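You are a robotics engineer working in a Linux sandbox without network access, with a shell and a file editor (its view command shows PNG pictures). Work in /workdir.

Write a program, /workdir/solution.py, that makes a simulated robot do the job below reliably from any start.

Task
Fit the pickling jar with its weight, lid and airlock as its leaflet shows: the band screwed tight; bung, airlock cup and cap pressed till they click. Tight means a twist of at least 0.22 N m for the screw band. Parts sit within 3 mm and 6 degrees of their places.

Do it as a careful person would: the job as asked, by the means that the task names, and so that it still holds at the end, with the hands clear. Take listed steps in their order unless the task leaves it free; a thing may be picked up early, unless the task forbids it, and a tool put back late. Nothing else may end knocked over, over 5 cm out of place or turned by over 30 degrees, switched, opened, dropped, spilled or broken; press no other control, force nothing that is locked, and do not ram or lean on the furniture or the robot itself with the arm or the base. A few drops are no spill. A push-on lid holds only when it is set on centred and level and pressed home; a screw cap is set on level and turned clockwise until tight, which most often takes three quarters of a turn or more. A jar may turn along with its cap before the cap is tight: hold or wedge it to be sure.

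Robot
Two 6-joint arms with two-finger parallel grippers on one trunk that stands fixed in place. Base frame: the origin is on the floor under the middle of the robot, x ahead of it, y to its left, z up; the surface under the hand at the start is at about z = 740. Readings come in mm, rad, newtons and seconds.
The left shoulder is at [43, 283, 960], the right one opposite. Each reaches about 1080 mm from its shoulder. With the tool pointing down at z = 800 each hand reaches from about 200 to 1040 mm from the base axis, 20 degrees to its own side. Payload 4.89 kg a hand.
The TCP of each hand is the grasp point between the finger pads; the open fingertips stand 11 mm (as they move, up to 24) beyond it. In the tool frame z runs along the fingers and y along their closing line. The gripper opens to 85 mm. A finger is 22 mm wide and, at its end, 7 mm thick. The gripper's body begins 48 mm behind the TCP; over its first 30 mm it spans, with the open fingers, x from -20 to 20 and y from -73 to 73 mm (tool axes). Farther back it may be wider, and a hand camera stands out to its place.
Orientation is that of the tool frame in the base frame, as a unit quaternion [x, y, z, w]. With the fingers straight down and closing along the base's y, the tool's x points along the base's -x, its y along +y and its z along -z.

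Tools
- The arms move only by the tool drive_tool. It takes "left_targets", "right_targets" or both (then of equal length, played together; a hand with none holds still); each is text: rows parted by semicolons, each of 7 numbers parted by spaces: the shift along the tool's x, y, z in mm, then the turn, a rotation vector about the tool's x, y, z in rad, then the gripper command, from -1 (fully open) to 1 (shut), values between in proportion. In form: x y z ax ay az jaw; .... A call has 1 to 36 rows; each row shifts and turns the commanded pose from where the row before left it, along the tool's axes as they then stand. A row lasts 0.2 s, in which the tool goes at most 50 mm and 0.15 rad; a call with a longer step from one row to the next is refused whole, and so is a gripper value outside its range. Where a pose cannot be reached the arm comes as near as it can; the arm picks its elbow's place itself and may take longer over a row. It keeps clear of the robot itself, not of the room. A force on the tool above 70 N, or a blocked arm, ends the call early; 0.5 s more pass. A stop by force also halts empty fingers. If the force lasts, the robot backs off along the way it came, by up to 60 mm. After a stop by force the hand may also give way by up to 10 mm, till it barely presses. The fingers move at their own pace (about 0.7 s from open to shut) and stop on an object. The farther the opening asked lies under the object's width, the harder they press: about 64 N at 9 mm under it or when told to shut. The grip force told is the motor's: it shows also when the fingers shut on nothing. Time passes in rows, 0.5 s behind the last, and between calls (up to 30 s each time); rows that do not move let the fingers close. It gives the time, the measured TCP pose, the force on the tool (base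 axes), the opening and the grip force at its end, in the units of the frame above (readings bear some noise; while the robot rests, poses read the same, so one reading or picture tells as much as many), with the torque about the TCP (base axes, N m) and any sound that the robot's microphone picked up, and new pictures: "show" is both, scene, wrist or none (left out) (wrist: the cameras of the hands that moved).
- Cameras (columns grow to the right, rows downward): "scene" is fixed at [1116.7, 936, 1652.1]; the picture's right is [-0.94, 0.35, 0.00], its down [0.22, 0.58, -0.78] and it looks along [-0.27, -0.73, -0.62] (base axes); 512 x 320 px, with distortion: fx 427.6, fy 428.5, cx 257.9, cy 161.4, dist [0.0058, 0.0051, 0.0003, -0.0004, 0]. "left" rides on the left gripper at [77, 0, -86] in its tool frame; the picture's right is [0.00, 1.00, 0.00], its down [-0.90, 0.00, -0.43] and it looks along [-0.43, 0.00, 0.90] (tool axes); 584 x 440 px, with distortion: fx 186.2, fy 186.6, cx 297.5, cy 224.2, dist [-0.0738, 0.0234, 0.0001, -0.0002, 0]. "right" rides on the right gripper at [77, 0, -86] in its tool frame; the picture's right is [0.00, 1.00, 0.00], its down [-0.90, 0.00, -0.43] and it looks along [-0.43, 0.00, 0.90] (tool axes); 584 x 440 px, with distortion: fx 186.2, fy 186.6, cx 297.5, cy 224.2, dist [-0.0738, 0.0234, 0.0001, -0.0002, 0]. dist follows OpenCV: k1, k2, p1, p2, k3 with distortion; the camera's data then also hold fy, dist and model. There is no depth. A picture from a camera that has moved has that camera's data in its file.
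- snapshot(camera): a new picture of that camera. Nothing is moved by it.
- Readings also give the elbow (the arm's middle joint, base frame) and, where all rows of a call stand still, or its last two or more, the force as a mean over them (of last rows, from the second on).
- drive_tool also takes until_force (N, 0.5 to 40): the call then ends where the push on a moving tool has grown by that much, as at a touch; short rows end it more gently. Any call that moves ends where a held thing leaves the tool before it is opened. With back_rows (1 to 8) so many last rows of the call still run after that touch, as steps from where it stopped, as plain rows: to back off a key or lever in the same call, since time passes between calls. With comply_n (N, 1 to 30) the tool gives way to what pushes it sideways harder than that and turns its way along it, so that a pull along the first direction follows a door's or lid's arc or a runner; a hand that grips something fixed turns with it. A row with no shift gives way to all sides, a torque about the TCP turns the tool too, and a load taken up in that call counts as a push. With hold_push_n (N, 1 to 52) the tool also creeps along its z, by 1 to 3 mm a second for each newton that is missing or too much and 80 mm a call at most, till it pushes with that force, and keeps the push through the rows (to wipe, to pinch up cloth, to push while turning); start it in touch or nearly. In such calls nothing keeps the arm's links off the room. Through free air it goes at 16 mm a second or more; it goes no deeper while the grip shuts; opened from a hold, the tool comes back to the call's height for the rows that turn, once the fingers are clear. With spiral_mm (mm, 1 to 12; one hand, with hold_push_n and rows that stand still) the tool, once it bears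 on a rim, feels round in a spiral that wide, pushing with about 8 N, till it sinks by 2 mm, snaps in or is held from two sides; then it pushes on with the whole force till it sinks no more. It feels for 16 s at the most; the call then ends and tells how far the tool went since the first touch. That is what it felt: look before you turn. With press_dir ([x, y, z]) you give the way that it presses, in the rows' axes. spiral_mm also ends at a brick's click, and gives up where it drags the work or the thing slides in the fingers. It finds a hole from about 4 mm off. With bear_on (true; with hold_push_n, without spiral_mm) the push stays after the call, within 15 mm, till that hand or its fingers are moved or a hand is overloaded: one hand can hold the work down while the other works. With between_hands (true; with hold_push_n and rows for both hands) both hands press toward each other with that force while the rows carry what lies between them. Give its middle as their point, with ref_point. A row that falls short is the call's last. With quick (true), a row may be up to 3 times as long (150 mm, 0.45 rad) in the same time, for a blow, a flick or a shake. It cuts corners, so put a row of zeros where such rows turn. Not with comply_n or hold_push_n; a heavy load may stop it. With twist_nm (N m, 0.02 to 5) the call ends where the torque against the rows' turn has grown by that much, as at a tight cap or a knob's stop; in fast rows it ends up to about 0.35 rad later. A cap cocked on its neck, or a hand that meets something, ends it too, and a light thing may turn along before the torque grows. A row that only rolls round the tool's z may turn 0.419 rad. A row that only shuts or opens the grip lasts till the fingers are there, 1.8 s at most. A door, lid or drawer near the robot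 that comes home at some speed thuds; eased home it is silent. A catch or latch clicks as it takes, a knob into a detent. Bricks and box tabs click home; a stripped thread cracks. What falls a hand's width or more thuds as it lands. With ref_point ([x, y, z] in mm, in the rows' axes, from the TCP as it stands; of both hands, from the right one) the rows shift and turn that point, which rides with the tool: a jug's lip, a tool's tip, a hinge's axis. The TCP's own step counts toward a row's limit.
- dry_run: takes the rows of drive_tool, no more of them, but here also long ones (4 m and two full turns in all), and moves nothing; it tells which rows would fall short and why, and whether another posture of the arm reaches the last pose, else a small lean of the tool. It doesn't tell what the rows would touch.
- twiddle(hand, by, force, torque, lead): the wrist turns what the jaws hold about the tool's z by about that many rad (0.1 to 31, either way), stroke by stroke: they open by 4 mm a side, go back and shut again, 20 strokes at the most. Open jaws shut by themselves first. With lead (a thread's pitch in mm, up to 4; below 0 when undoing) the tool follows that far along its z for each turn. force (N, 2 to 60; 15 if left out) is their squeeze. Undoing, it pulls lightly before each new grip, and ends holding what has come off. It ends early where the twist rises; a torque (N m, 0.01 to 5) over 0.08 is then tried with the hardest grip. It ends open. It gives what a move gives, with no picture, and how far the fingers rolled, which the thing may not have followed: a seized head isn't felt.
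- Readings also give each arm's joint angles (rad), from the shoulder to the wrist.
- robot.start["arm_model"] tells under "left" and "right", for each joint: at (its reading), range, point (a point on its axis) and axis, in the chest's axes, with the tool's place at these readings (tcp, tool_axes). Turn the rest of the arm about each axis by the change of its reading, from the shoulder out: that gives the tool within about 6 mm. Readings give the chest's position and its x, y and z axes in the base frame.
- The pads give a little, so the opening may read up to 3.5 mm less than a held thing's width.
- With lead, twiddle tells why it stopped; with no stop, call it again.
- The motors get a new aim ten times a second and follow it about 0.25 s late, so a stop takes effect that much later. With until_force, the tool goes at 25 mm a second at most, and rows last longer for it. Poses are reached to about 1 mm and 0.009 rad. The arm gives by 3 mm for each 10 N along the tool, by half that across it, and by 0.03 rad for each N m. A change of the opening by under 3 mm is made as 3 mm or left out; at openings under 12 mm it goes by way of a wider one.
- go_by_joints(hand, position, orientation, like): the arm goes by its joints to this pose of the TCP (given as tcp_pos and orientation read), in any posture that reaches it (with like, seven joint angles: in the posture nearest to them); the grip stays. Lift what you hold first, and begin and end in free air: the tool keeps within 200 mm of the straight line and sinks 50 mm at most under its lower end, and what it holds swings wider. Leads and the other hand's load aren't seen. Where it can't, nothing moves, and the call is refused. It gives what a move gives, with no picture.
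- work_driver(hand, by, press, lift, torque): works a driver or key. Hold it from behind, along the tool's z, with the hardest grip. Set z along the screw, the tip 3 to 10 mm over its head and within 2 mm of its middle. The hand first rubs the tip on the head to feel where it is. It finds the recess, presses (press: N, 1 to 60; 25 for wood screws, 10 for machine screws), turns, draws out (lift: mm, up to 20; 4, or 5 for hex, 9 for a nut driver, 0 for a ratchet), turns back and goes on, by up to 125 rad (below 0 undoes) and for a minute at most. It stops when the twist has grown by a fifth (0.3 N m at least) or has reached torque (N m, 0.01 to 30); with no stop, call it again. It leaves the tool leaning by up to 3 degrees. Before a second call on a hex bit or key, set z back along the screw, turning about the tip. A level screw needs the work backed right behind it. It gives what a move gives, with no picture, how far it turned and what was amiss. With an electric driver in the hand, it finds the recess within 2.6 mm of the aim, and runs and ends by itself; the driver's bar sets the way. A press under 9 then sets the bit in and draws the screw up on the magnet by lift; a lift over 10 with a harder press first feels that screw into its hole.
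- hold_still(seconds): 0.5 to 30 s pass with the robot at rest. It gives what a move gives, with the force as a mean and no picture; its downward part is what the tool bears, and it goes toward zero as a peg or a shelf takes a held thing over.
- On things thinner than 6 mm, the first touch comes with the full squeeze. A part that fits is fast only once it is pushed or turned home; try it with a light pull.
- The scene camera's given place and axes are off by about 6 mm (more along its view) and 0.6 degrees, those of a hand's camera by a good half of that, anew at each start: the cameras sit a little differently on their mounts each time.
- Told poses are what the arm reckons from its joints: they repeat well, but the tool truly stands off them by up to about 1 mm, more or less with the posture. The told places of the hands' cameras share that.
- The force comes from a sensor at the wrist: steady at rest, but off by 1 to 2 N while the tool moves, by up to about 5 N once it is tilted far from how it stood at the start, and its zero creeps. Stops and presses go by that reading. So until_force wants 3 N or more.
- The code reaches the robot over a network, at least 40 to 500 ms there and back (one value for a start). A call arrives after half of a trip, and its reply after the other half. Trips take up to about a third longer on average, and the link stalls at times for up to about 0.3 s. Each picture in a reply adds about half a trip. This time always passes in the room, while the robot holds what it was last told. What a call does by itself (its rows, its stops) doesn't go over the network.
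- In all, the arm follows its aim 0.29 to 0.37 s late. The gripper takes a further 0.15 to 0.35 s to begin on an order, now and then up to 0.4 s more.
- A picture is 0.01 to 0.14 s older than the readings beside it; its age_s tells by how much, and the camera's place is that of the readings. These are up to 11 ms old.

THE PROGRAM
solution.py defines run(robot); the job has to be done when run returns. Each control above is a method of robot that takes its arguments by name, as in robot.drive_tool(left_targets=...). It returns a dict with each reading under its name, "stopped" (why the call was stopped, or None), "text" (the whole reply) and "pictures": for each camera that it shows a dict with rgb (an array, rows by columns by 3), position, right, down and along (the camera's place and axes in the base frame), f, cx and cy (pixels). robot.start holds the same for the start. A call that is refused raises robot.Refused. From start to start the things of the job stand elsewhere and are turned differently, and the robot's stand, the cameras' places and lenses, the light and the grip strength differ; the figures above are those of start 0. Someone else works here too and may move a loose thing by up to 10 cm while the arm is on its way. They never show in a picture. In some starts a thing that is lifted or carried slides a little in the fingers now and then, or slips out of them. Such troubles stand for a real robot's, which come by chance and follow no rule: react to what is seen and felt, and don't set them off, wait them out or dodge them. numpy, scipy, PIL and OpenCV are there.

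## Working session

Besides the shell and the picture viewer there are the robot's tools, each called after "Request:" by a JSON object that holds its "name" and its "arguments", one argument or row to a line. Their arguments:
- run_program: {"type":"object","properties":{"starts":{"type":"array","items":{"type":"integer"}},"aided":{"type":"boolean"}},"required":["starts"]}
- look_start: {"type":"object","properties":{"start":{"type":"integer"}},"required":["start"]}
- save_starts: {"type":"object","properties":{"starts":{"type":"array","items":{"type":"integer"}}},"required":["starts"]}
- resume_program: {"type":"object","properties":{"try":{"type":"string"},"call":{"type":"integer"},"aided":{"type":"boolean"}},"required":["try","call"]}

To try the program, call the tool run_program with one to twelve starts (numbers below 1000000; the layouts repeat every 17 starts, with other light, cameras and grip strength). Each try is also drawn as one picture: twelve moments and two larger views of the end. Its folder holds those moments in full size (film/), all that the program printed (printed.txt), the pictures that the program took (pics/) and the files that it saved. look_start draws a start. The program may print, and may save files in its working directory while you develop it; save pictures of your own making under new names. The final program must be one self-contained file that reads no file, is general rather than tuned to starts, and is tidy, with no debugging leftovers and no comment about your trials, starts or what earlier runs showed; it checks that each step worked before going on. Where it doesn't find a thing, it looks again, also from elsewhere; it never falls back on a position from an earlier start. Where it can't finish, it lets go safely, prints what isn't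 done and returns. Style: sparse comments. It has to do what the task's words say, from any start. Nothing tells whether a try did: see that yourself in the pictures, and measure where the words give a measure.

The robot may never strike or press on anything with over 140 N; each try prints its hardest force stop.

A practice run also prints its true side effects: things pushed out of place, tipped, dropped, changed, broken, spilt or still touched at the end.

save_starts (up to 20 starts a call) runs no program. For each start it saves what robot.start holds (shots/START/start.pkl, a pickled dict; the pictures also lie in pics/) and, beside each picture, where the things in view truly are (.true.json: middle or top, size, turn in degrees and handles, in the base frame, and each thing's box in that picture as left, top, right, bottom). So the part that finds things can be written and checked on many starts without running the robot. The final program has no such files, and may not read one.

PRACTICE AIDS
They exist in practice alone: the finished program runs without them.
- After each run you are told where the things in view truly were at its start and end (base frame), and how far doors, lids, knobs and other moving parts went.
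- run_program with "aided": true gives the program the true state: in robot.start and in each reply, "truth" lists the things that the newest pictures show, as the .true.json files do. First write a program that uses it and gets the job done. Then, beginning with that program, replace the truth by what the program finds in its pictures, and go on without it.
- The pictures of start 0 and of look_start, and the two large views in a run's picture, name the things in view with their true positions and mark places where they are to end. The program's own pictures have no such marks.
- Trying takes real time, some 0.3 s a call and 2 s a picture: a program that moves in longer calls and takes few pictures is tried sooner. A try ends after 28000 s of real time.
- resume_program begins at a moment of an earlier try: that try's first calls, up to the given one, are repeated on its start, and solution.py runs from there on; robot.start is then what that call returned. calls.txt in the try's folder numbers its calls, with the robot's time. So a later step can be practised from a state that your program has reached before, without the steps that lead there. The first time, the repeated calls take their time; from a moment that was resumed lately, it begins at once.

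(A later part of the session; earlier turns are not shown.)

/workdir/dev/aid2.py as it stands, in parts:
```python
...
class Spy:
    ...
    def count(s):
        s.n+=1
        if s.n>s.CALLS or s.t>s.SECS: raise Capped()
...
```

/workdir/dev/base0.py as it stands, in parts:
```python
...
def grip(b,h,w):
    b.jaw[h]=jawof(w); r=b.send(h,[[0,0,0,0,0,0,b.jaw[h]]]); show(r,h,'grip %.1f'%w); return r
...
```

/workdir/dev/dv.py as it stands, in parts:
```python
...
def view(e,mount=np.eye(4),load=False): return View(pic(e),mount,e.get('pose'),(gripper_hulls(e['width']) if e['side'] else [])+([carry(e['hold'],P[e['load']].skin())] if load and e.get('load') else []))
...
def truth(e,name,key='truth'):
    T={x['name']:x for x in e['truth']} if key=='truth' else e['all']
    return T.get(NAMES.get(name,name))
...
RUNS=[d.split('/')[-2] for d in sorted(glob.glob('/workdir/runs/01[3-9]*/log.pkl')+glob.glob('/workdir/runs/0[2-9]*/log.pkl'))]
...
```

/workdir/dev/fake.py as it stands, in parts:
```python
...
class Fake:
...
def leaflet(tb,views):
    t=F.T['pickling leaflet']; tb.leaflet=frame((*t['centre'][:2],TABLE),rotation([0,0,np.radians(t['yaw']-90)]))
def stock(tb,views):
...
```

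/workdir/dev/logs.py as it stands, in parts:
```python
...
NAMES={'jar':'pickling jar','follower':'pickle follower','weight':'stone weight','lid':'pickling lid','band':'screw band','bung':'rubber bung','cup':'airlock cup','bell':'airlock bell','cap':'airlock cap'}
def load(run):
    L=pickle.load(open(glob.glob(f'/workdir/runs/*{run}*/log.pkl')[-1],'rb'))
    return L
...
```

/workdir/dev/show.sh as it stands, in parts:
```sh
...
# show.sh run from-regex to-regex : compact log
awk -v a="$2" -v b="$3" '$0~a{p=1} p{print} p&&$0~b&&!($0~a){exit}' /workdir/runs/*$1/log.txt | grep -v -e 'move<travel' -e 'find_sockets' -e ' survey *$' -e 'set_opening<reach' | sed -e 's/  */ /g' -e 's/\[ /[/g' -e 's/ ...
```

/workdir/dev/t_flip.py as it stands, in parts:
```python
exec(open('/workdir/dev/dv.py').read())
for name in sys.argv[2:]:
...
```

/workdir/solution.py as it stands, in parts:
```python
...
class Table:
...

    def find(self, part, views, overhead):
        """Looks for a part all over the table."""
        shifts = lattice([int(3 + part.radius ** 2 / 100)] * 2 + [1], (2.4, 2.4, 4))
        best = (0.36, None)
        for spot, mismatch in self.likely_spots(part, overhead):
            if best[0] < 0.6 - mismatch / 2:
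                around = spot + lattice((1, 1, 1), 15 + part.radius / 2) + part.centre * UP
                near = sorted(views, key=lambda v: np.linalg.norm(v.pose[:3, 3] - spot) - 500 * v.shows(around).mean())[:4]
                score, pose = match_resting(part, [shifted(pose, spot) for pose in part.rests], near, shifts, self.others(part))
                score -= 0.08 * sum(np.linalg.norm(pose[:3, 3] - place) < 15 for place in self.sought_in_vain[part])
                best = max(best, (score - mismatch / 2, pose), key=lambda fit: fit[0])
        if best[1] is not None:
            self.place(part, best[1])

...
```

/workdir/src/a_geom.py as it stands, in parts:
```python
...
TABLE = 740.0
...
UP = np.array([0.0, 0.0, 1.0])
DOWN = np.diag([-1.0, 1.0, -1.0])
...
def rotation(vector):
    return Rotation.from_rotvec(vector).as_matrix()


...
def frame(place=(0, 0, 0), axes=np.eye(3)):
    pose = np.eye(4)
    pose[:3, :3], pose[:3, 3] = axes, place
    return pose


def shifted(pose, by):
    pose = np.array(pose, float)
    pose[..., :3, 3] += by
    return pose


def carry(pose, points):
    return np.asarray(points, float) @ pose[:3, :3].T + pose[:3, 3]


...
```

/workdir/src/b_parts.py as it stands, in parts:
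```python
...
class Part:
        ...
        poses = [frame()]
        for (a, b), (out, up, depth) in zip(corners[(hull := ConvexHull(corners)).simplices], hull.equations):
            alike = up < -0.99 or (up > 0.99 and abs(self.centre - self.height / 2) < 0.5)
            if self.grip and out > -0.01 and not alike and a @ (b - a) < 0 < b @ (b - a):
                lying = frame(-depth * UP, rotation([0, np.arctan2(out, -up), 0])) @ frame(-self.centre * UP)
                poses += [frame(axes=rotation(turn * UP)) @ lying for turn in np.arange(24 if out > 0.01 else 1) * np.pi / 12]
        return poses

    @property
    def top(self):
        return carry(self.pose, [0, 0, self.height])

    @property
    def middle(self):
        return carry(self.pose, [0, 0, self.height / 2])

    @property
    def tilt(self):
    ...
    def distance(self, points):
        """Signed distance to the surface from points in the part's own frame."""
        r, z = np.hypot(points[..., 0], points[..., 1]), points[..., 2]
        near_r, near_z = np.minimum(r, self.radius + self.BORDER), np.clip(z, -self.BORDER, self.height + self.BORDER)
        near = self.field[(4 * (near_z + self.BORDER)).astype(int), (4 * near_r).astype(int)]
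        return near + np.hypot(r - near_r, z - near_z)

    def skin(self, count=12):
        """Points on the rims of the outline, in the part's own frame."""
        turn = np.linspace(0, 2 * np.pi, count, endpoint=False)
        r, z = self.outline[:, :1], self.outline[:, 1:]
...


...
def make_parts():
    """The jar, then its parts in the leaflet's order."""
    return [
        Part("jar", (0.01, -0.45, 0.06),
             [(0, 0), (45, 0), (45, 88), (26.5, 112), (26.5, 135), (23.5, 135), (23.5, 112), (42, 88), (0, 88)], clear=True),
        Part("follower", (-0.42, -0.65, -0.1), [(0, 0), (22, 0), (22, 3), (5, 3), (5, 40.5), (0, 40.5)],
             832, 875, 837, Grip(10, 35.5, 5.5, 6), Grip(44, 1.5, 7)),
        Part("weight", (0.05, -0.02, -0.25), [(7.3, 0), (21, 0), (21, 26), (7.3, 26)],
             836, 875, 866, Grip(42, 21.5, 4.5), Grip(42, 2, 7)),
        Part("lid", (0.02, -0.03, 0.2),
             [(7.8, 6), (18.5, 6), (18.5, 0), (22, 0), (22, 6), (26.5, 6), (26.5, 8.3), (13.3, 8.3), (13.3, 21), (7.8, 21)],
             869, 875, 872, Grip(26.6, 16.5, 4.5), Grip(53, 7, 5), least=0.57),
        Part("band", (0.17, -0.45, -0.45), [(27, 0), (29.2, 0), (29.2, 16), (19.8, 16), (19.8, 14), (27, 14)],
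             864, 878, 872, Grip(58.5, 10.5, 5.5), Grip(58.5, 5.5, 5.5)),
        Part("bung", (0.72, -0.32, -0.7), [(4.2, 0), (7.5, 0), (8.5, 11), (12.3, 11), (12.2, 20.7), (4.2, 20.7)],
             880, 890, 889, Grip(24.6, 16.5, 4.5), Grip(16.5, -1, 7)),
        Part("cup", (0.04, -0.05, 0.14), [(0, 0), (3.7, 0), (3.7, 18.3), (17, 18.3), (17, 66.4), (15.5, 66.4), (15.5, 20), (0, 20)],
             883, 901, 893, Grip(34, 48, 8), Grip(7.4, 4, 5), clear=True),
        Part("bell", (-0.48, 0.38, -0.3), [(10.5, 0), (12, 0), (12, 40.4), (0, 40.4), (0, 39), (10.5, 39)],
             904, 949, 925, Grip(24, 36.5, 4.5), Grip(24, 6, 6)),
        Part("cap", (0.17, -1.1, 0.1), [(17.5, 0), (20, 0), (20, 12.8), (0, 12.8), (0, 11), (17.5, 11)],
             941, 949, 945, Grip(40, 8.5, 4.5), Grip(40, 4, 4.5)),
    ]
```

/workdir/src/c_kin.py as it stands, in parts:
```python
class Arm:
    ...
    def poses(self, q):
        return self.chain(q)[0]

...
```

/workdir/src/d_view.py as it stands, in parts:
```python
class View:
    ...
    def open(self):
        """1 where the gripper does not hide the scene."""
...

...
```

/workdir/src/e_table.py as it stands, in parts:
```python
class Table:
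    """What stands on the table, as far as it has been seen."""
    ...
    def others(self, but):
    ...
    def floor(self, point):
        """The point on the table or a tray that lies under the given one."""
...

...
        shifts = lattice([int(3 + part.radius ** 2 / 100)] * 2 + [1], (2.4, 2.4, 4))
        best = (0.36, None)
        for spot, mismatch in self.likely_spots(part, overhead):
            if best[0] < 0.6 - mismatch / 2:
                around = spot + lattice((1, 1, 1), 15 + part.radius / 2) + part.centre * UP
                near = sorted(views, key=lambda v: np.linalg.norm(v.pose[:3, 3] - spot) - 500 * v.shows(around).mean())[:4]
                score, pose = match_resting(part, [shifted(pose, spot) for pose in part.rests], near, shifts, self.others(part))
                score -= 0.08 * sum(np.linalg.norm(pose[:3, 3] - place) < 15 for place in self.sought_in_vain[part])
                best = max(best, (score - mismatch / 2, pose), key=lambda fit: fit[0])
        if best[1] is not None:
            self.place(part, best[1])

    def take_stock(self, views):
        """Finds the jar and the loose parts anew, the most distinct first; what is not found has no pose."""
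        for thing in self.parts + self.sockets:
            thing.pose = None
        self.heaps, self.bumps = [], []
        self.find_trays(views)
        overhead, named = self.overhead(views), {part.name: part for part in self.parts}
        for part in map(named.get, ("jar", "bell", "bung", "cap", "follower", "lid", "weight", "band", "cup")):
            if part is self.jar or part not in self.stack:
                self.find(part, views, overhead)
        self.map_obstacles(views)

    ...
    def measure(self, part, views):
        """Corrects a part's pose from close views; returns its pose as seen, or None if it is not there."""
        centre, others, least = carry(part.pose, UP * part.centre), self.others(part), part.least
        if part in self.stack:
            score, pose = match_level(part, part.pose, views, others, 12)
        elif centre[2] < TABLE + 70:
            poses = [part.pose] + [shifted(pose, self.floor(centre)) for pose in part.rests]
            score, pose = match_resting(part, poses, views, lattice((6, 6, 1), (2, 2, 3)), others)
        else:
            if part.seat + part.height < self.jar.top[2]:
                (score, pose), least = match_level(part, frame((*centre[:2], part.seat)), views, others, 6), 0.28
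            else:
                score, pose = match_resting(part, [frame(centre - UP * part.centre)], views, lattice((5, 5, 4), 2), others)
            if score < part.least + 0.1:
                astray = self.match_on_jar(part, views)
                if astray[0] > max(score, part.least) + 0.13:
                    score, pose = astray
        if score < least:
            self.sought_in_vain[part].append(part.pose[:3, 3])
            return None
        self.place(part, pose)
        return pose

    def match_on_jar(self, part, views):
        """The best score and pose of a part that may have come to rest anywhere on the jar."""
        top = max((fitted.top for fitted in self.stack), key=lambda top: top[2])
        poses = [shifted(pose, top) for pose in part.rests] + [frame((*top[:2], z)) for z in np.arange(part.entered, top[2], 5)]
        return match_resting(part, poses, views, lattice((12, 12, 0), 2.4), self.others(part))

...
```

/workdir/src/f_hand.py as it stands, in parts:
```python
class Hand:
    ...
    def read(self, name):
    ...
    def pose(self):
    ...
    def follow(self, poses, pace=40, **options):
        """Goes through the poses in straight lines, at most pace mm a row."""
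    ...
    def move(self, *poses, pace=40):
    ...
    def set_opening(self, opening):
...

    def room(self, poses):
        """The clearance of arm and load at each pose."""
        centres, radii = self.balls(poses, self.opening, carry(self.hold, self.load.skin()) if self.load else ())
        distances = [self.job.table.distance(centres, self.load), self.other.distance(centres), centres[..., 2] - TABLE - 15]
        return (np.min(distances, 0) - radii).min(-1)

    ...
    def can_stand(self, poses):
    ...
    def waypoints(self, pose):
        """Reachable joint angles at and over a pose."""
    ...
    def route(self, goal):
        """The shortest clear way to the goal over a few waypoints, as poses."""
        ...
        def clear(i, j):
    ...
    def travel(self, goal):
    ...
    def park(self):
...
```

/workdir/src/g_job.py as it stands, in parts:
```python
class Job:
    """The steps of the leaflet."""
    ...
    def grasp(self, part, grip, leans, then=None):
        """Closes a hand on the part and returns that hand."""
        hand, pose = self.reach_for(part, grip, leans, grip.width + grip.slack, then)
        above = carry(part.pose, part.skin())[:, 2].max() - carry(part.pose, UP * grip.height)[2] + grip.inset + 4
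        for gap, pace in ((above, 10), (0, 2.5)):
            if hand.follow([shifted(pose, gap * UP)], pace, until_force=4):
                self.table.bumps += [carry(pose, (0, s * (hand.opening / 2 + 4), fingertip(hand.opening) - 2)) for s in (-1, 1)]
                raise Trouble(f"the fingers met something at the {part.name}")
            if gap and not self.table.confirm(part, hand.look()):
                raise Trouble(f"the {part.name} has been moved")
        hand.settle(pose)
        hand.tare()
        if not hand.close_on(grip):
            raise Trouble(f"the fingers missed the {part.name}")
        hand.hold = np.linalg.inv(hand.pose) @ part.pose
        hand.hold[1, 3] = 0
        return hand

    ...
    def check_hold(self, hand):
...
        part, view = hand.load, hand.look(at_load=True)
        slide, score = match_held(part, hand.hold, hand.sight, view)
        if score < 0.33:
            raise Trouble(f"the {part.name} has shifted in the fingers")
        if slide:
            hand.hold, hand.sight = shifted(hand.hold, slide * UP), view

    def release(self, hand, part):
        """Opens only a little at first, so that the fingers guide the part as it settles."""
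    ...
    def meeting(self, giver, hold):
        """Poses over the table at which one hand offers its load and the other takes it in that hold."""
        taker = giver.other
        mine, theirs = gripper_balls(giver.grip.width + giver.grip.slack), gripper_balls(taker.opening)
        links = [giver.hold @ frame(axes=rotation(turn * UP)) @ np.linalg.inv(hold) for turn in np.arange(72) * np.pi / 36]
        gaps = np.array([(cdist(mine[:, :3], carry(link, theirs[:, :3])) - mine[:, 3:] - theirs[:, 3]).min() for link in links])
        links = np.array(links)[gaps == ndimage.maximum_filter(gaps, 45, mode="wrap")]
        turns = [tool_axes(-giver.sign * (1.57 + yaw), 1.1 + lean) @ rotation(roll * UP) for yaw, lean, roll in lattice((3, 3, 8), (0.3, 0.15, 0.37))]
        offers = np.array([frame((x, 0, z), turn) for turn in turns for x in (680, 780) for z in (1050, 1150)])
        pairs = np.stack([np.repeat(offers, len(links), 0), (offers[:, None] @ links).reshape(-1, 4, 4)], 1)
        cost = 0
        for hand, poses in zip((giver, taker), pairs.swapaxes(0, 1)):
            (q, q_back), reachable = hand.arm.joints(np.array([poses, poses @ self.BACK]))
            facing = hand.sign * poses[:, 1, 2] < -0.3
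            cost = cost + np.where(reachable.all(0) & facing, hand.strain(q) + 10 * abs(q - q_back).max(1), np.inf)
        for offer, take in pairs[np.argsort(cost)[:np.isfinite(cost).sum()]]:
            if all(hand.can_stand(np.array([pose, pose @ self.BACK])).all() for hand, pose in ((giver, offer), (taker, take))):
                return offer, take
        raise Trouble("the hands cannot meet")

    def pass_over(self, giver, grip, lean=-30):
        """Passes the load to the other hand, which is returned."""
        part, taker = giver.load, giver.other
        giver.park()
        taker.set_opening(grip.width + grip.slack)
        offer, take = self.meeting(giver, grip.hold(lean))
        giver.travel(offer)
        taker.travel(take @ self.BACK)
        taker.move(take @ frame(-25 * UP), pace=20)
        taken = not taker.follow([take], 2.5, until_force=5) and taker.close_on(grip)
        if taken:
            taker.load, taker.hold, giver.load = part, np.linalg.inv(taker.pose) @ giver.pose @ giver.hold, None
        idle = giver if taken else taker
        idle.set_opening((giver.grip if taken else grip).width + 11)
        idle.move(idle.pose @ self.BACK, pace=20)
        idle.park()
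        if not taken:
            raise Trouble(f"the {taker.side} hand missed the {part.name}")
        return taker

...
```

Request:
{"name": "run_program", "arguments": {
  "starts": [316,312],
  "aided": true
}}

```text
start 316: the program ran to its end; ended at 1119 s after 571 calls; force stops 0; side effects: none; picture: runs/018_start316/film.png
truly, at the start (base frame, mm): pickling jar middle [762.0, -29.0, 807.0], turned 154.0 degrees; pickle follower middle [798.0, -183.0, 766.0], turned -61.0 degrees; stone weight middle [733.0, -292.0, 759.0], turned 175.0 degrees; pickling lid middle [723.0, -183.0, 756.0], turned 90.0 degrees; airlock bell middle [738.0, 182.0, 766.0], turned -98.0 degrees; screw band middle [817.0, -277.0, 754.0], turned 0.0 degrees; rubber bung middle [690.0, 220.0, 756.0], turned 36.0 degrees; airlock cup middle [895.0, 166.0, 757.0], turned -4.0 degrees; airlock cap middle [810.0, 203.0, 752.0], turned -34.0 degrees; pickling leaflet middle [534.0, 17.0, 873.0], turned 90.0 degrees; airlock tray middle [770.0, 185.0, 751.0], turned 89.0 degrees; jar lid tray middle [770.0, -230.0, 746.0], turned 90.0 degrees
truly, at the end (base frame, mm): pickling jar middle [762.0, -29.0, 807.0], turned 154.0 degrees; pickle follower middle [798.0, -183.0, 766.0], turned -61.0 degrees; stone weight middle [733.0, -292.0, 759.0], turned 175.0 degrees; pickling lid middle [723.0, -183.0, 756.0], turned 90.0 degrees; airlock bell middle [738.0, 182.0, 766.0], turned -98.0 degrees; screw band middle [817.0, -277.0, 754.0], turned 0.0 degrees; rubber bung middle [843.0, 180.0, 758.0], turned -95.0 degrees; airlock cup middle [895.0, 166.0, 757.0], turned -4.0 degrees; airlock cap middle [810.0, 202.0, 752.0], turned -34.0 degrees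; jar lid tray middle [770.0, -230.0, 746.0], turned 90.0 degrees; green t-shirt middle [691.0, -512.0, 772.0], its own corners (two of the hem, then the upper outer ends) [[695.0, -591.0, 741.0], [687.0, -519.0, 741.0], [789.0, -463.0, 741.0], [614.0, -567.0, 741.0]], the middle of its top edge [713.0, -428.0, 745.0], 21% lying open
s4.5 w21.1/6 l0 [-0.2  0.3  0.4] t0 w21.1
s10 w17.2/18 l0 [ 0.   0.3 -5.3] t1 w17.2
s25 w12.7/78 l0 [ 1.7  0.1 -5.4] t1 w12.7
s4.5 w20.0/6 l0 [-10.5  -0.2  -9.6] t65 w20.0
s10 w16.8/17 l0 the bung left the fingers
s25 no hand can get at the bung
s4.5 w21.1/4 l91 [0.5 0.1 0.6] t89 w21.1 no clear way for the left arm
s10 w17.6/15 l91 [0.4 0.2 0.4] t90 w17.6 no clear way for the left arm
s25 w12.7/78 l91 [ 0.3  0.  -1.5] t88 w12.7 no clear way for the left arm
s4.5 w21.1/3 l91 the bung left the fingers
s10 w18.1/19 l91 [-0.2  0.2  1.3] t89 w18.1 no clear way for the left arm
s25 w13.2/78 l91 [ 0.6 -0.2  0.7] t89 w13.2 no clear way for the left arm

start 312: the program ran to its end; ended at 1094 s after 607 calls; force stops 0; side effects: none; picture: runs/018_start312/film.png
truly, at the start (base frame, mm): pickling jar middle [651.0, -41.0, 807.0], turned 64.0 degrees; pickle follower middle [789.0, -157.0, 766.0], turned 9.0 degrees; stone weight middle [693.0, -246.0, 759.0], turned 90.0 degrees; pickling lid middle [673.0, -183.0, 756.0], turned 90.0 degrees; airlock bell middle [674.0, 152.0, 766.0], turned -53.0 degrees; screw band middle [767.0, -277.0, 754.0], turned 0.0 degrees; rubber bung middle [735.0, 160.0, 756.0], turned -15.0 degrees; airlock cup middle [628.0, 234.0, 779.0], turned 48.0 degrees; airlock cap middle [796.0, 204.0, 752.0], turned 17.0 degrees; jar lid tray middle [720.0, -230.0, 746.0], turned 90.0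 degrees; green t-shirt middle [641.0, -512.0, 772.0], its own corners (two of the hem, then the upper outer ends) [[645.0, -591.0, 741.0], [637.0, -519.0, 741.0], [739.0, -463.0, 741.0], [564.0, -567.0, 741.0]], the middle of its top edge [663.0, -428.0, 745.0], 21% lying open; airlock tray middle [723.0, 169.0, 751.0], turned 94.0 degrees; pickling leaflet middle [464.0, -67.0, 873.0], turned 90.0 degrees
truly, at the end (base frame, mm): pickling jar middle [651.0, -41.0, 807.0], turned 64.0 degrees; pickle follower middle [789.0, -157.0, 766.0], turned 9.0 degrees; stone weight middle [693.0, -246.0, 759.0], turned 90.0 degrees; pickling lid middle [673.0, -183.0, 756.0], turned 90.0 degrees; airlock bell middle [674.0, 152.0, 766.0], turned -53.0 degrees; screw band middle [767.0, -277.0, 754.0], turned 0.0 degrees; rubber bung middle [799.0, -11.0, 752.0], turned 41.0 degrees; airlock cup middle [628.0, 234.0, 779.0], turned 48.0 degrees; airlock cap middle [796.0, 204.0, 752.0], turned 17.0 degrees; airlock tray middle [723.0, 169.0, 751.0], turned 94.0 degrees; jar lid tray middle [720.0, -230.0, 746.0], turned 90.0 degrees; pickling leaflet middle [464.0, -67.0, 873.0], turned 90.0 degrees
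s4.5 w20.7/4 l0 [-0.2 -0.2 -0.6] t0 w20.7
s10 w17.7/15 l0 [ 0.4 -0.   0.1] t0 w17.7
s25 w13.7/57 l0 [ 0.5  0.1 -2.2] t0 w13.7
s4.5 w21.3/3 l0 [ 0.2 -0.3 -5.3] t0 w21.3
s10 w18.1/13 l0 [ 0.6  0.7 -5.2] t0 w18.1
s25 w16.3/34 l0 [  0.1   0.5 -43.7] t0 w13.1
s4.5 w20.3/1 l0 [  0.5  -0.3 -10.7] t91 w20.7
s10 w16.7/12 l0 [ 0.1 -0.2 -9.7] t90 w16.7
s25 w12.3/57 l0 [  0.2  -0.4 -10.1] t90 w12.3
s4.5 w20.7/1 l0 [ -0.2  -0.1 -10.5] t91 w20.7
s10 w17.3/11 l0 [ 0.5  0.4 -9.9] t91 w17.3
s25 w12.3/56 l0 [  1.2  -0.2 -10. ] t90 w12.3
s4.5 w20.7/0 l0 [ 0.5  0.3 -9.6] t89 w20.7
s10 w17.3/10 l0 [  0.9  -0.1 -10.1] t90 w17.3
s25 w12.3/56 l0 [  1.1  -0.4 -10.7] t91 w12.3
s4.5 w20.7/1 l0 [ 0.3  0.1 -9.3] t90 w20.7
s10 w17.3/10 l0 [ 1.   0.5 -9.6] t90 w17.3
s25 w12.3/57 l0 [ 1.1 -0.4 -9.4] t90 w12.3
s4.5 w20.7/0 l0 [ 1.   0.2 -9.2] t89 w20.7
s10 w17.7/14 l0 [  1.2   0.2 -10.2] t90 w17.3
s25 w12.3/57 l0 [ 0.8 -0.1 -9.6] t90 w12.3
s4.5 w21.3/0 l0 [ 0.9  0.2 -8.8] t90 w21.3
s10 w17.3/11 l0 [  0.9   0.2 -10.3] t90 w17.3
s25 w12.3/56 l0 [ 0.7 -0.  -9.2] t90 w12.3
s4.5 w20.7/0 l0 [ 1.6  0.1 -9.1] t90 w20.7
s10 w17.3/10 l0 [ 0.9 -0.2 -9.3] t90 w17.3
s25 w12.3/57 l0 [ 1.2 -0.4 -9.7] t90 w12.3
```

```bash
cd /workdir && export OMP_NUM_THREADS=1 OPENBLAS_NUM_THREADS=1; sed -n 165,192p runs/017_start316/log.txt | sed -e 's/  */ /g' | cut -c1-130 | grep -e find_sock -e 'P3' -e c14; cat > /tmp/dbg.py <<'P'
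import sys; sys.argv=sys.argv[:1]+['q']
exec(open('/workdir/dev/fake.py').read())
L=load('017_start316'); e=L[38]
F=Fake(316); j=F.job=Job(F); tb=j.table; leaflet(tb,0); stock(tb,[])
for h in j.hands: h.park()
h=j.hands[0]; h.move(shifted(e['pose'],45*UP))
for p in tb.parts+tb.sockets: p.pose=e['poses'][p.name]; print(p.name,None if p.pose is None else p.middle)
h.load=j.bell; h.hold=e['hold']; h.opening=14
print(h.room(h.pose), h.joints)
goal=frame((520,520,1090),DOWN); print(h.room(goal))
for q in h.waypoints(h.pose): P_=h.arm.poses(q); print(P_[:3,3],h.room(P_).round(1))
try: print(len(h.route(goal)))
except Trouble as t: print(t)
P
python3 /tmp/dbg.py
```

```text
P35 c130 275.2 l inspect bell ([733.0, 179.0, 766.0], 0, [746.0, 787.0]) 
P36 c132 277.0 l inspect bell ([733.0, 179.0, 766.0], 0, [746.0, 787.0]) 
 M find_sockets wide socket 0.38 [718.5 229.2 751.8] tilt 0
 M find_sockets tall socket 0.73 [717.5 229.4 755.1] tilt 0
P37 c135 282.4 l approach bell ([733.0, 179.0, 766.0], 0, [746.0, 787.0]) 
P38 c139 286.9 l held bell ([733.0, 180.0, 767.0], 0, [746.0, 787.0]) 
 c140 288.7 l move<pick<mess [733.1 179. 847. ] F [ 0.4 -0.4 0. ] T-0.02 w24.4/68 q-0.55 
 c141 291.5 l move<travel<set_down [733.2 179. 846.8] F [ 0.5 -0.2 0. ] T-0.01 w24.4/68 q-0.55 
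 c142 293.1 l move<set_down<let_go [733.6 178.8 816.1] F [0.1 0.1 0.4] T0.01 w24.4/68 q-0.55 
 c143 296.5 l shift<set_down<let_go [733.5 179. 801.8] F [ 0.5 -0.1 0.7] T0.02 w24.4/68 q-0.55 stopped in row 14 (left hand): the 
 c144 298.1 l set_opening<release<set_down [733.5 179. 801.8] F [ 0.2 -0.1 0.2] T0.02 w26.7/0 q-0.55 
 c145 299.3 l set_opening<release<set_down [733.4 179. 801.8] F [ 0. -0.1 0.2] T0.02 w34.9/0 q-0.55 
 c146 300.6 l move<release<set_down [733.4 179.1 833.3] F [ 0.4 -0.2 -0.2] T-0.02 w34.9/0 q-0.55 
   stations 0
jar [762.31 -28.58 807.5 ]
follower [759.95 229.36 758.02]
weight [ 733.49 -292.44  759.  ]
lid [ 723.37 -183.3   756.5 ]
band [ 817.97 -276.52  749.7 ]
bung [ 524.47  518.4  1064.98]
cup [895.05 165.99 757.  ]
bell [733.06 178.79 766.2 ]
cap [809.98 201.7  752.4 ]
wide socket None
tall socket [717.52 229.38 755.08]
36.00002309164688 [ 0.15  0.68  1.44  2.12  1.57 -0.55]
-7.5
[733.19 179.1  847.3 ] 36.0
[733.12 179.12 887.3 ] 71.6
[733.03 179.16 977.3 ] 146.1
[733.19 179.1  882.3 ] 68.6
[716.72 184.99 882.3 ] 68.7
[733.19 179.1  927.3 ] 100.0
[695.53 192.57 927.3 ] 101.4
[733.19 179.1  987.3 ] 156.5
[667.29 202.68 987.3 ] 103.2
[ 733.19  179.1  1057.3 ] 193.5
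[ 634.33  214.47 1057.3 ] 105.2
[ 733.19  179.1  1137.3 ] 229.5
[ 596.67  227.94 1137.3 ] 107.6
no clear way for the left arm
```

```bash
cd /workdir && f(){ sed -n "$2p" runs/017_start$1/log.txt | sed -e 's/  */ /g' -e 's/\[ /[/g' -e 's/ \]/]/g' -e 's/stopped in row.*: the/STOP/' | cut -c1-130; echo; }; f 316 136,141; f 316 660,800 | grep -e 'shift<set_on' -e ' held ' -e 'insp' | head -24; f 316 834,850
```

```text
 c107 228.8 r move<travel<set_down [816.9 -276.7 814.4] F [0.6 0. -0.2] T0.03 w58.0/66 q2.28 
 c108 230.3 r move<set_down<let_go [817.4 -276.1 784.2] F [0.6 -0.1 -0.1] T0.02 w58.0/66 q2.29 
 c109 234.2 r shift<set_down<let_go [817.7 -276.6 765.8] F [0.4 -0.3 1.3] T0.04 w58.0/66 q2.29 STOP forc 
 c110 235.8 r set_opening<release<set_down [817.7 -276.6 765.8] F [0.5 0. 0.4] T0.04 w60.8/0 q2.29 
 c111 237.2 r set_opening<release<set_down [817.7 -276.6 765.8] F [0.3 -0.2 0.3] T0.04 w70.0/0 q2.29 
 c112 238.6 r move<release<set_down [817.4 -276.6 799.6] F [0.2 -0.3 -0.3] T0.02 w70.0/0 q2.29 

P134 c513 934.1 r held bung ([689.0, 234.0, 758.0], 90, [743.0, 773.0]) 
 c515 938.6 r move<travel<inspect [824.7 6.8 932.6] F [0.8 0.6 -0.1] T0.03 w17.2/18 q0.36 
P135 c516 938.6 r inspect lid ([763.0, -29.0, 879.0], 0, [869.0, 890.0]) 
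 c517 940.2 r move<travel<inspect [826.2 -66.8 933.3] F [1. 0.6 -0.1] T0.05 w17.2/18 q0.27 
P136 c518 940.2 r inspect lid ([763.0, -29.0, 879.0], 0, [869.0, 890.0]) 
 insp 2 lid [764.1 -28.6 879.5] tilt 0 ERR [1.1 0.4 0.5] 0 mz -0.3
 held -5.75 0.77 [766.4 -33.7 913.2] tilt 0 ERR [1.4 -3.7 2.2] -2
 c526 953.6 r shift<set_on [769.8 -42.8 908.2] F [1.3 3.8 0.2] T0.36 w23.2/74 q-0.03 STOP force 
 held 0.00 0.88 [763.4 -27.6 911.9] tilt 0 ERR [1.4 -3.6 1.9] -2
 c533 960.3 r shift<set_on [768.1 -42.1 908.3] F [1.8 4.2 -0.4] T0.44 w23.2/74 q-0.02 STOP force 
 held 0.00 0.92 [764.5 -29.4 912.] tilt 0 ERR [1.5 -3.4 2.] -2
 c538 965.0 r shift<set_on [768.9 -43.9 908.1] F [1.6 3.8 0.] T0.38 w23.2/73 q-0.04 STOP force 
 held 0.00 0.88 [764.7 -27.3 911.9] tilt 0 ERR [0.7 -3.3 1.9] -2
 c542 969.0 r shift<set_on [769.8 -41.7 908.5] F [1.7 4.1 0.4] T0.36 w23.2/73 q-0.01 STOP force 
 held 0.00 0.91 [763.2 -29.1 912.1] tilt 0 ERR [1.2 -4.1 2.1] -2
 c546 972.8 r shift<set_on [767.5 -42.8 908.1] F [1.6 4.2 0.2] T0.39 w23.2/73 q-0.04 STOP force 
 held 0.00 0.91 [765.6 -28.8 911.9] tilt 0 ERR [1.6 -3.8 1.9] -2
 c552 978.8 r shift<set_on [770.4 -43.6 908.1] F [1.7 4.2 -0.1] T0.40 w23.2/73 q-0.05 STOP force 
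 held 0.00 0.87 [763.5 -26.8 912.2] tilt 1 ERR [1.5 -3.8 2.2] -1
 c556 982.8 r shift<set_on [768.3 -41.1 908.6] F [1.4 4.1 -0.6] T0.39 w23.2/73 q-0.02 STOP force 
 held 0.00 0.94 [763.4 -29.7 912.] tilt 0 ERR [1.4 -3.7 2.] -2
 c560 986.6 r shift<set_on [769. -44.5 907.9] F [1.6 4.3 0.6] T0.42 w23.2/73 q-0.03 STOP force 
 held 0.00 0.90 [766. -28.4 912.1] tilt 0 ERR [1. -3.4 2.1] -2
 c566 992.4 r shift<set_on [770.1 -42.1 908.1] F [2. 4.2 -0.3] T0.41 w23.2/73 q-0.03 STOP force 
 c652 1097.7 r move<travel<set_on [771.8 -48.5 928.6] F [0.7 4.2 -1.2] T0.28 w17.2/16 q0.04 
 c653 1099.5 r move<set_on [771. -47.6 918.8] F [1.1 4.2 -0.8] T0.35 w22.8/66 q0.00 
P161 c654 1099.5 r over bung ([764.0, -29.0, 913.0], 1, [902.0, 923.0]) 
 held -0.50 0.79 [764. -28.6 912.3] tilt 0 ERR [-0. 0.4 -0.7] -1
 c655 1100.7 r move<settle<set_on [771. -47.7 910.7] F [1.1 4.4 -1.] T0.36 w23.2/68 q0.00 
 c656 1103.2 r shift<set_on [770.7 -47.9 902.9] F [1.3 4.4 -1.7] T0.34 w23.2/68 q-0.01 STOP forc 
 c657 1104.8 r set_opening<release<set_on [770.7 -47.9 902.9] F [1.2 4.4 -0.8] T0.35 w26.7/0 q-0.01 
 c658 1106.0 r set_opening<release<set_on [770.7 -47.9 902.9] F [1.2 4.3 -0.6] T0.35 w35.6/0 q-0.01 
 c659 1107.3 r move<release<set_on [770.7 -48. 935.6] F [0.7 4.3 -1.7] T0.29 w35.6/0 q-0.01 
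 c660 1113.4 r move<travel<inspect [827.1 8.3 945.4] F [0.3 0.7 0.] T0.02 w35.6/0 q0.35 
P162 c661 1113.4 r inspect bung ([764.0, -31.0, 897.0], 12, [883.0, 911.0]) 
 c662 1115.0 r move<travel<inspect [827.3 -65.3 946.1] F [0.4 1.3 -0.3] T0.02 w35.6/0 q0.28 
P163 c663 1115.0 r inspect bung ([764.0, -31.0, 897.0], 12, [883.0, 911.0]) 
 M measure bung 0.91 [764.7 -31.2 896.8] tilt 8 ERR [0.7 -0.2 -0.2] -4
 insp 2 bung [764.7 -31.2 896.8] tilt 8 ERR [0.7 -0.2 -0.2] -4 mz -0.6
 c664 1117.1 r set_opening<reach_for<press_top [827.2 -64.8 946.1] F [0.5 1.5 -0.3] T0.02 w0.0/63 q0.28 
 c665 1119.9 r move<travel<inspect [737.6 35.8 948.7] F [0.7 1.1 0.3] T0.01 w0.0/62 q-0.99 
```

```bash
cd /workdir && python3 - <<'P'
def sub(f,a,b):
    s=open(f).read(); assert s.count(a)==1,(f,a,s.count(a)); open(f,'w').write(s.replace(a,b))
f='src/e_table.py'
sub(f,'''    def find(self, part, views, overhead):
        """Looks for a part all over the table."""''','''    def find(self, part, views, overhead, unlikely):
        """Looks for a part all over the table; at the unlikely places it must match better."""''')
sub(f,"sum(np.linalg.norm(pose[:3, 3] - place) < 15 for place in self.sought_in_vain[part])","sum(np.linalg.norm(carry(pose, UP * part.height / 2) - place) < 15 for place in unlikely)")
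sub(f,"self.sought_in_vain[part].append(part.pose[:3, 3])","self.sought_in_vain[part].append(part.middle)")
sub(f,'''        for thing in self.parts + self.sockets:
            thing.pose = None
        self.heaps''','''        unlikely = {part: self.sought_in_vain[part] + [other.middle for other in self.others(part)] for part in self.parts}
        for thing in self.parts + self.sockets:
            thing.pose = None
        self.heaps''')
sub(f,"self.find(part, views, overhead)","self.find(part, views, overhead, unlikely[part])")
sub('src/b_parts.py',"(18.5, 6), (18.5, 0)","(18.3, 6), (18.3, 0)")
f='src/f_hand.py'
sub(f,'''    def room(self, poses):
        """The clearance of arm and load at each pose."""''','''    def room(self, poses, alone=False):
        """The clearance of arm and load at each pose; alone, the other arm does not count."""''')
sub(f,'''        distances = [self.job.table.distance(centres, self.load), self.other.distance(centres), centres[..., 2] - TABLE - 15]
        return (np.min(distances, 0) - radii).min(-1)''','''        distance = np.minimum(self.job.table.distance(centres, self.load or self.other.load), centres[..., 2] - TABLE - 15)
        return ((distance if alone else np.minimum(distance, self.other.distance(centres))) - radii).min(-1)''')
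f='src/g_job.py'
sub(f,"if all(hand.can_stand(np.array([pose, pose @ self.BACK])).all() for hand, pose in ((giver, offer), (taker, take))):","if min(hand.room(np.array([pose, pose @ self.BACK]), alone=True).min() for hand, pose in ((giver, offer), (taker, take))) > 20:")
sub(f,'''        giver.park()
        taker.set_opening(grip.width + grip.slack)
''','''        taker.set_opening(grip.width + 20)
''')
sub(f,'''        taker.travel(take @ self.BACK)
        taker.move(take @ frame(-25 * UP), pace=20)
''','''        taker.travel(take @ self.BACK)
        take = shifted(take, self.check_hold(giver) * offer[:3, 2])
        taker.move(take @ frame(-25 * UP), pace=20)
''')
sub(f,'''        """Notes how far the load has slid along the fingers."""''','''        """Notes and returns how far the load has slid along the fingers."""''')
sub(f,'''            hand.hold, hand.sight = shifted(hand.hold, slide * UP), view
''','''            hand.hold, hand.sight = shifted(hand.hold, slide * UP), view
        return slide
''')
sub(f,"idle.set_opening((giver.grip if taken else grip).width + 11)","idle.set_opening((giver.grip if taken else grip).width + 14)")
sub(f,"for gap, pace in ((above, 10), (0, 2.5)):\n            if hand.follow([shifted(pose, gap * UP)], pace, until_force=4):","for gap, pace, force in ((above, 10, 6), (0, 2.5, 4)):\n            if hand.follow([shifted(pose, gap * UP)], pace, until_force=force):")
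P
cat > dev/t_again.py <<'P'
exec(open('/workdir/dev/dv.py').read())
LOG=[]; _mr=match_resting
def match_resting(part,*a):
    r=_mr(part,*a); LOG.append((part.name,r[0],carry(r[1],UP*part.height/2))); return r
for run in sys.argv[1:]:
    L=load(run); G=[]
    for i,e in enumerate(L):
        if e['tag']=='survey':
            if L[i-1]['tag']!='survey': G.append([])
            G[-1].append(e)
    for S in G[1:]:
        tb=Table(); T=S[-1]['all']; t=T['pickling leaflet']; tb.leaflet=frame((*t['centre'][:2],TABLE),rotation([0,0,np.radians(t['yaw']-90)])); LOG.clear()
        for p in tb.parts:
            t=T[NAMES[p.name]]; p.lifted=t['tilt']>5 and p.name!='cup'; p.pose=S[0]['poses'][p.name]
            if p is not tb.jar and t['centre'][2]>840 and np.linalg.norm(np.subtract(t['centre'],T['pickling jar']['centre'])[:2])<4: tb.stack.append(p)
        tb.take_stock([view(e,e['mount']) for e in S]); out=run[-3:]+' t%d'%S[0]['t']
        for p in tb.parts:
            if p in tb.stack[1:]: continue
            t=T[NAMES[p.name]]; c=t['centre']; good=[l[1] for l in LOG if l[0]==p.name and np.linalg.norm(l[2]-c)<8]; bad=[l[1] for l in LOG if l[0]==p.name and np.linalg.norm(l[2]-c)>=8]
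            err=-1 if p.pose is None else np.linalg.norm(p.middle-c)
            if t['tilt']>5 or not 0<=err<4: out+=' |%s(%d) %.0f/%.0f err %.0f t%.0f'%(p.name,t['tilt'],100*max(good+[0]),100*max(bad+[0]),err,-1 if p.pose is None else np.degrees(p.tilt))
        print(out,flush=True)
P
export OMP_NUM_THREADS=1 OPENBLAS_NUM_THREADS=1; python3 dev/t_again.py 017_start306 016_start312 & python3 dev/t_again.py 017_start316 016_start318; wait
```

```text
316 t376 |follower(116) 74/0 err 2 t114 |bung(90) 61/0 err 1 t91 |cup(90) 66/0 err 0 t90 |cap(143) 0/0 err -1 t-1
316 t851 |bung(90) 52/0 err 1 t91 |cup(90) 66/0 err 0 t90 |cap(180) 85/0 err 1 t180
306 t571 |follower(116) 71/0 err 1 t114 |lid(180) 93/42 err 1 t180 |band(180) 78/0 err 1 t180 |bung(90) 56/0 err 1 t91 |cup(90) 52/22 err 1 t90 |bell(90) 75/0 err 1 t90 |cap(180) 86/0 err 1 t180
318 t816 |cap(180) 80/0 err 1 t180
318 t1002
312 t146 |follower(0) 0/25 err -1 t-1
318 t1406
312 t235 |follower(0) 0/25 err -1 t-1
312 t468
```

```bash
cd /workdir && python3 - <<'P'
def sub(f,a,b):
    s=open(f).read(); assert s.count(a)==1,(f,a,s.count(a)); open(f,'w').write(s.replace(a,b))
f='src/g_job.py'
sub(f,"for gap, pace, force in ((above, 10, 6), (0, 2.5, 4)):\n            if hand.follow([shifted(pose, gap * UP)], pace, until_force=force):","for gap, pace in ((above, 10), (0, 2.5)):\n            if hand.follow([shifted(pose, gap * UP)], pace, until_force=4):")
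f='src/b_parts.py'
sub(f,'''    @property
    def top(self):''','''    def poses_at(self, spot):
        """Poses in which it may be found at a spot; after a fall it may also lean on something."""
        turns = [rotation(k * np.pi / 4 * UP) @ rotation([0, tilt, 0]) for tilt in (0.3, 0.6, 2.55, 2.85) for k in range(8)]
        leaning = [frame(-turn[:, 2] * [1, 1, 0] * self.centre - UP * (self.skin() @ turn[2]).min(), turn) for turn in turns]
        return list(shifted(self.rests + leaning * self.lifted, spot))

    @property
    def top(self):''')
f='src/e_table.py'
sub(f,"[shifted(pose, spot) for pose in part.rests], near","part.poses_at(spot), near")
sub(f,"""            poses = [part.pose] + [shifted(pose, self.floor(centre)) for pose in part.rests]
""","""            poses = [part.pose] + part.poses_at(self.floor(centre))
""")
sub(f,"poses = [shifted(pose, top) for pose in part.rests] + [","poses = part.poses_at(top) + [")
P
export OMP_NUM_THREADS=1 OPENBLAS_NUM_THREADS=1; python3 dev/t_again.py 017_start306 017_start316 & python3 - <<'P'
exec(open('/workdir/dev/dv.py').read())
_mr=match_resting
def match_resting(part,*a):
    r=_mr(part,*a); print('   rest %.2f'%r[0],r[1][:3,3],r[1][:3,2]); return r
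_ml=match_level
def match_level(part,*a):
    r=_ml(part,*a); print('   level %.2f'%r[0],r[1][:3,3]); return r
for run in RUNS:
  if run<'016': continue
  L=load(run); n=0
  for i,e in enumerate(L[:-1]):
    if e['tag'] in('inspect follower','inspect weight') and L[i+1]['tag']==e['tag'] and e['poses'][e['tag'][8:]][2,3]>800 and L[i-1]['tag']!=e['tag']:
        name=e['tag'][8:]; n+=1
        if n>(4 if '312' in run else 1): continue
        tb=Table()
        for p in tb.parts: p.pose=e['poses'][p.name]
        p=next(p for p in tb.parts if p.name==name); p.lifted=True
        if name=='weight': tb.stack.append(tb.parts[1])
        print(run,i,name,(truth(e,name,'all') or {}).get('centre')); r=tb.measure(p,[view(x,x['mount']) for x in L[i:i+2]]); print('  ->',None if r is None else p.middle)
P
wait
```

```text
016_start306 35 weight [834.0, -33.0, 849.0]
   level 0.53 [834.33 -34.09 836.  ]
  -> [834.33 -34.09 849.  ]
016_start308 53 weight [606.0, -76.0, 849.0]
   level 0.52 [606.15 -77.36 836.  ]
   rest 0.40 [607.33 -74.97 866.86] [0. 0. 1.]
  -> [606.15 -77.36 849.  ]
016_start312 27 follower [674.0, -41.0, 895.0]
   level -0.01 [649.14 -36.82 832.  ]
   rest 0.76 [673.71 -40.36 879.04] [0. 0. 1.]
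  -> [673.71 -40.36 899.29]
016_start312 45 follower [674.0, -41.0, 895.0]
   level -0.01 [648.5  -36.21 832.  ]
   rest 0.74 [673.78 -40.41 879.2 ] [0. 0. 1.]
  -> [673.78 -40.41 899.45]
016_start312 63 follower [674.0, -41.0, 895.0]
   level 0.31 [655.77 -37.66 832.  ]
   rest 0.76 [673.88 -40.47 878.79] [0. 0. 1.]
  -> [673.88 -40.47 899.04]
016_start312 68 follower [649.0, -40.0, 852.0]
   level 0.68 [649.38 -38.79 832.  ]
  -> [649.38 -38.79 852.25]
016_start313 35 weight [824.0, 9.0, 849.0]
   level 0.68 [823.95   8.85 836.  ]
  -> [823.95   8.85 849.  ]
016_start315 35 weight [829.0, 108.0, 849.0]
   level 0.61 [828.36 108.69 836.  ]
  -> [828.36 108.69 849.  ]
016_start316 36 weight [762.0, -28.0, 849.0]
   level 0.56 [760.63 -28.66 836.  ]
  -> [760.63 -28.66 849.  ]
016_start317 35 weight [742.0, -28.0, 849.0]
   level 0.59 [742.06 -27.32 836.  ]
  -> [742.06 -27.32 849.  ]
016_start318 35 weight [705.0, -42.0, 849.0]
   level 0.61 [706.2  -41.46 836.  ]
  -> [706.2  -41.46 849.  ]
016_start319 35 weight [744.0, -5.0, 849.0]
   level 0.57 [743.95  -4.21 836.  ]
  -> [743.95  -4.21 849.  ]
016_start320 35 weight [841.0, -23.0, 849.0]
   level 0.48 [840.45 -23.02 836.  ]
   rest 0.34 [822.17 -35.12 908.6 ] [ 0.03  0.57 -0.82]
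  -> [840.45 -23.02 849.  ]
016_start321 35 weight [684.0, 63.0, 849.0]
   level 0.58 [685.    62.78 836.  ]
  -> [685.    62.78 849.  ]
016_start322 35 weight [716.0, -99.0, 849.0]
   level 0.58 [ 717.35 -100.48  836.  ]
  -> [ 717.35 -100.48  849.  ]
017_start306 93 weight [732.0, -358.0, 753.0]
   level 0.66 [832.37 -29.29 836.  ]
  -> [832.37 -29.29 849.  ]
017_start316 79 weight [765.0, -29.0, 849.0]
   level 0.63 [764.5  -28.73 836.  ]
  -> [764.5  -28.73 849.  ]
306 t571 |follower(116) 71/0 err 1 t114 |lid(180) 93/44 err 1 t180 |band(180) 78/0 err 1 t180 |bung(90) 58/0 err 5 t32 |cup(90) 52/22 err 1 t90 |bell(90) 75/0 err 1 t90 |cap(180) 86/0 err 3 t160
316 t376 |follower(116) 74/0 err 2 t114 |bung(90) 61/0 err 1 t91 |cup(90) 66/0 err 0 t90 |cap(143) 0/0 err -1 t-1
316 t851 |bung(90) 52/0 err 1 t91 |cup(90) 66/0 err 0 t90 |cap(180) 85/0 err 1 t180
```

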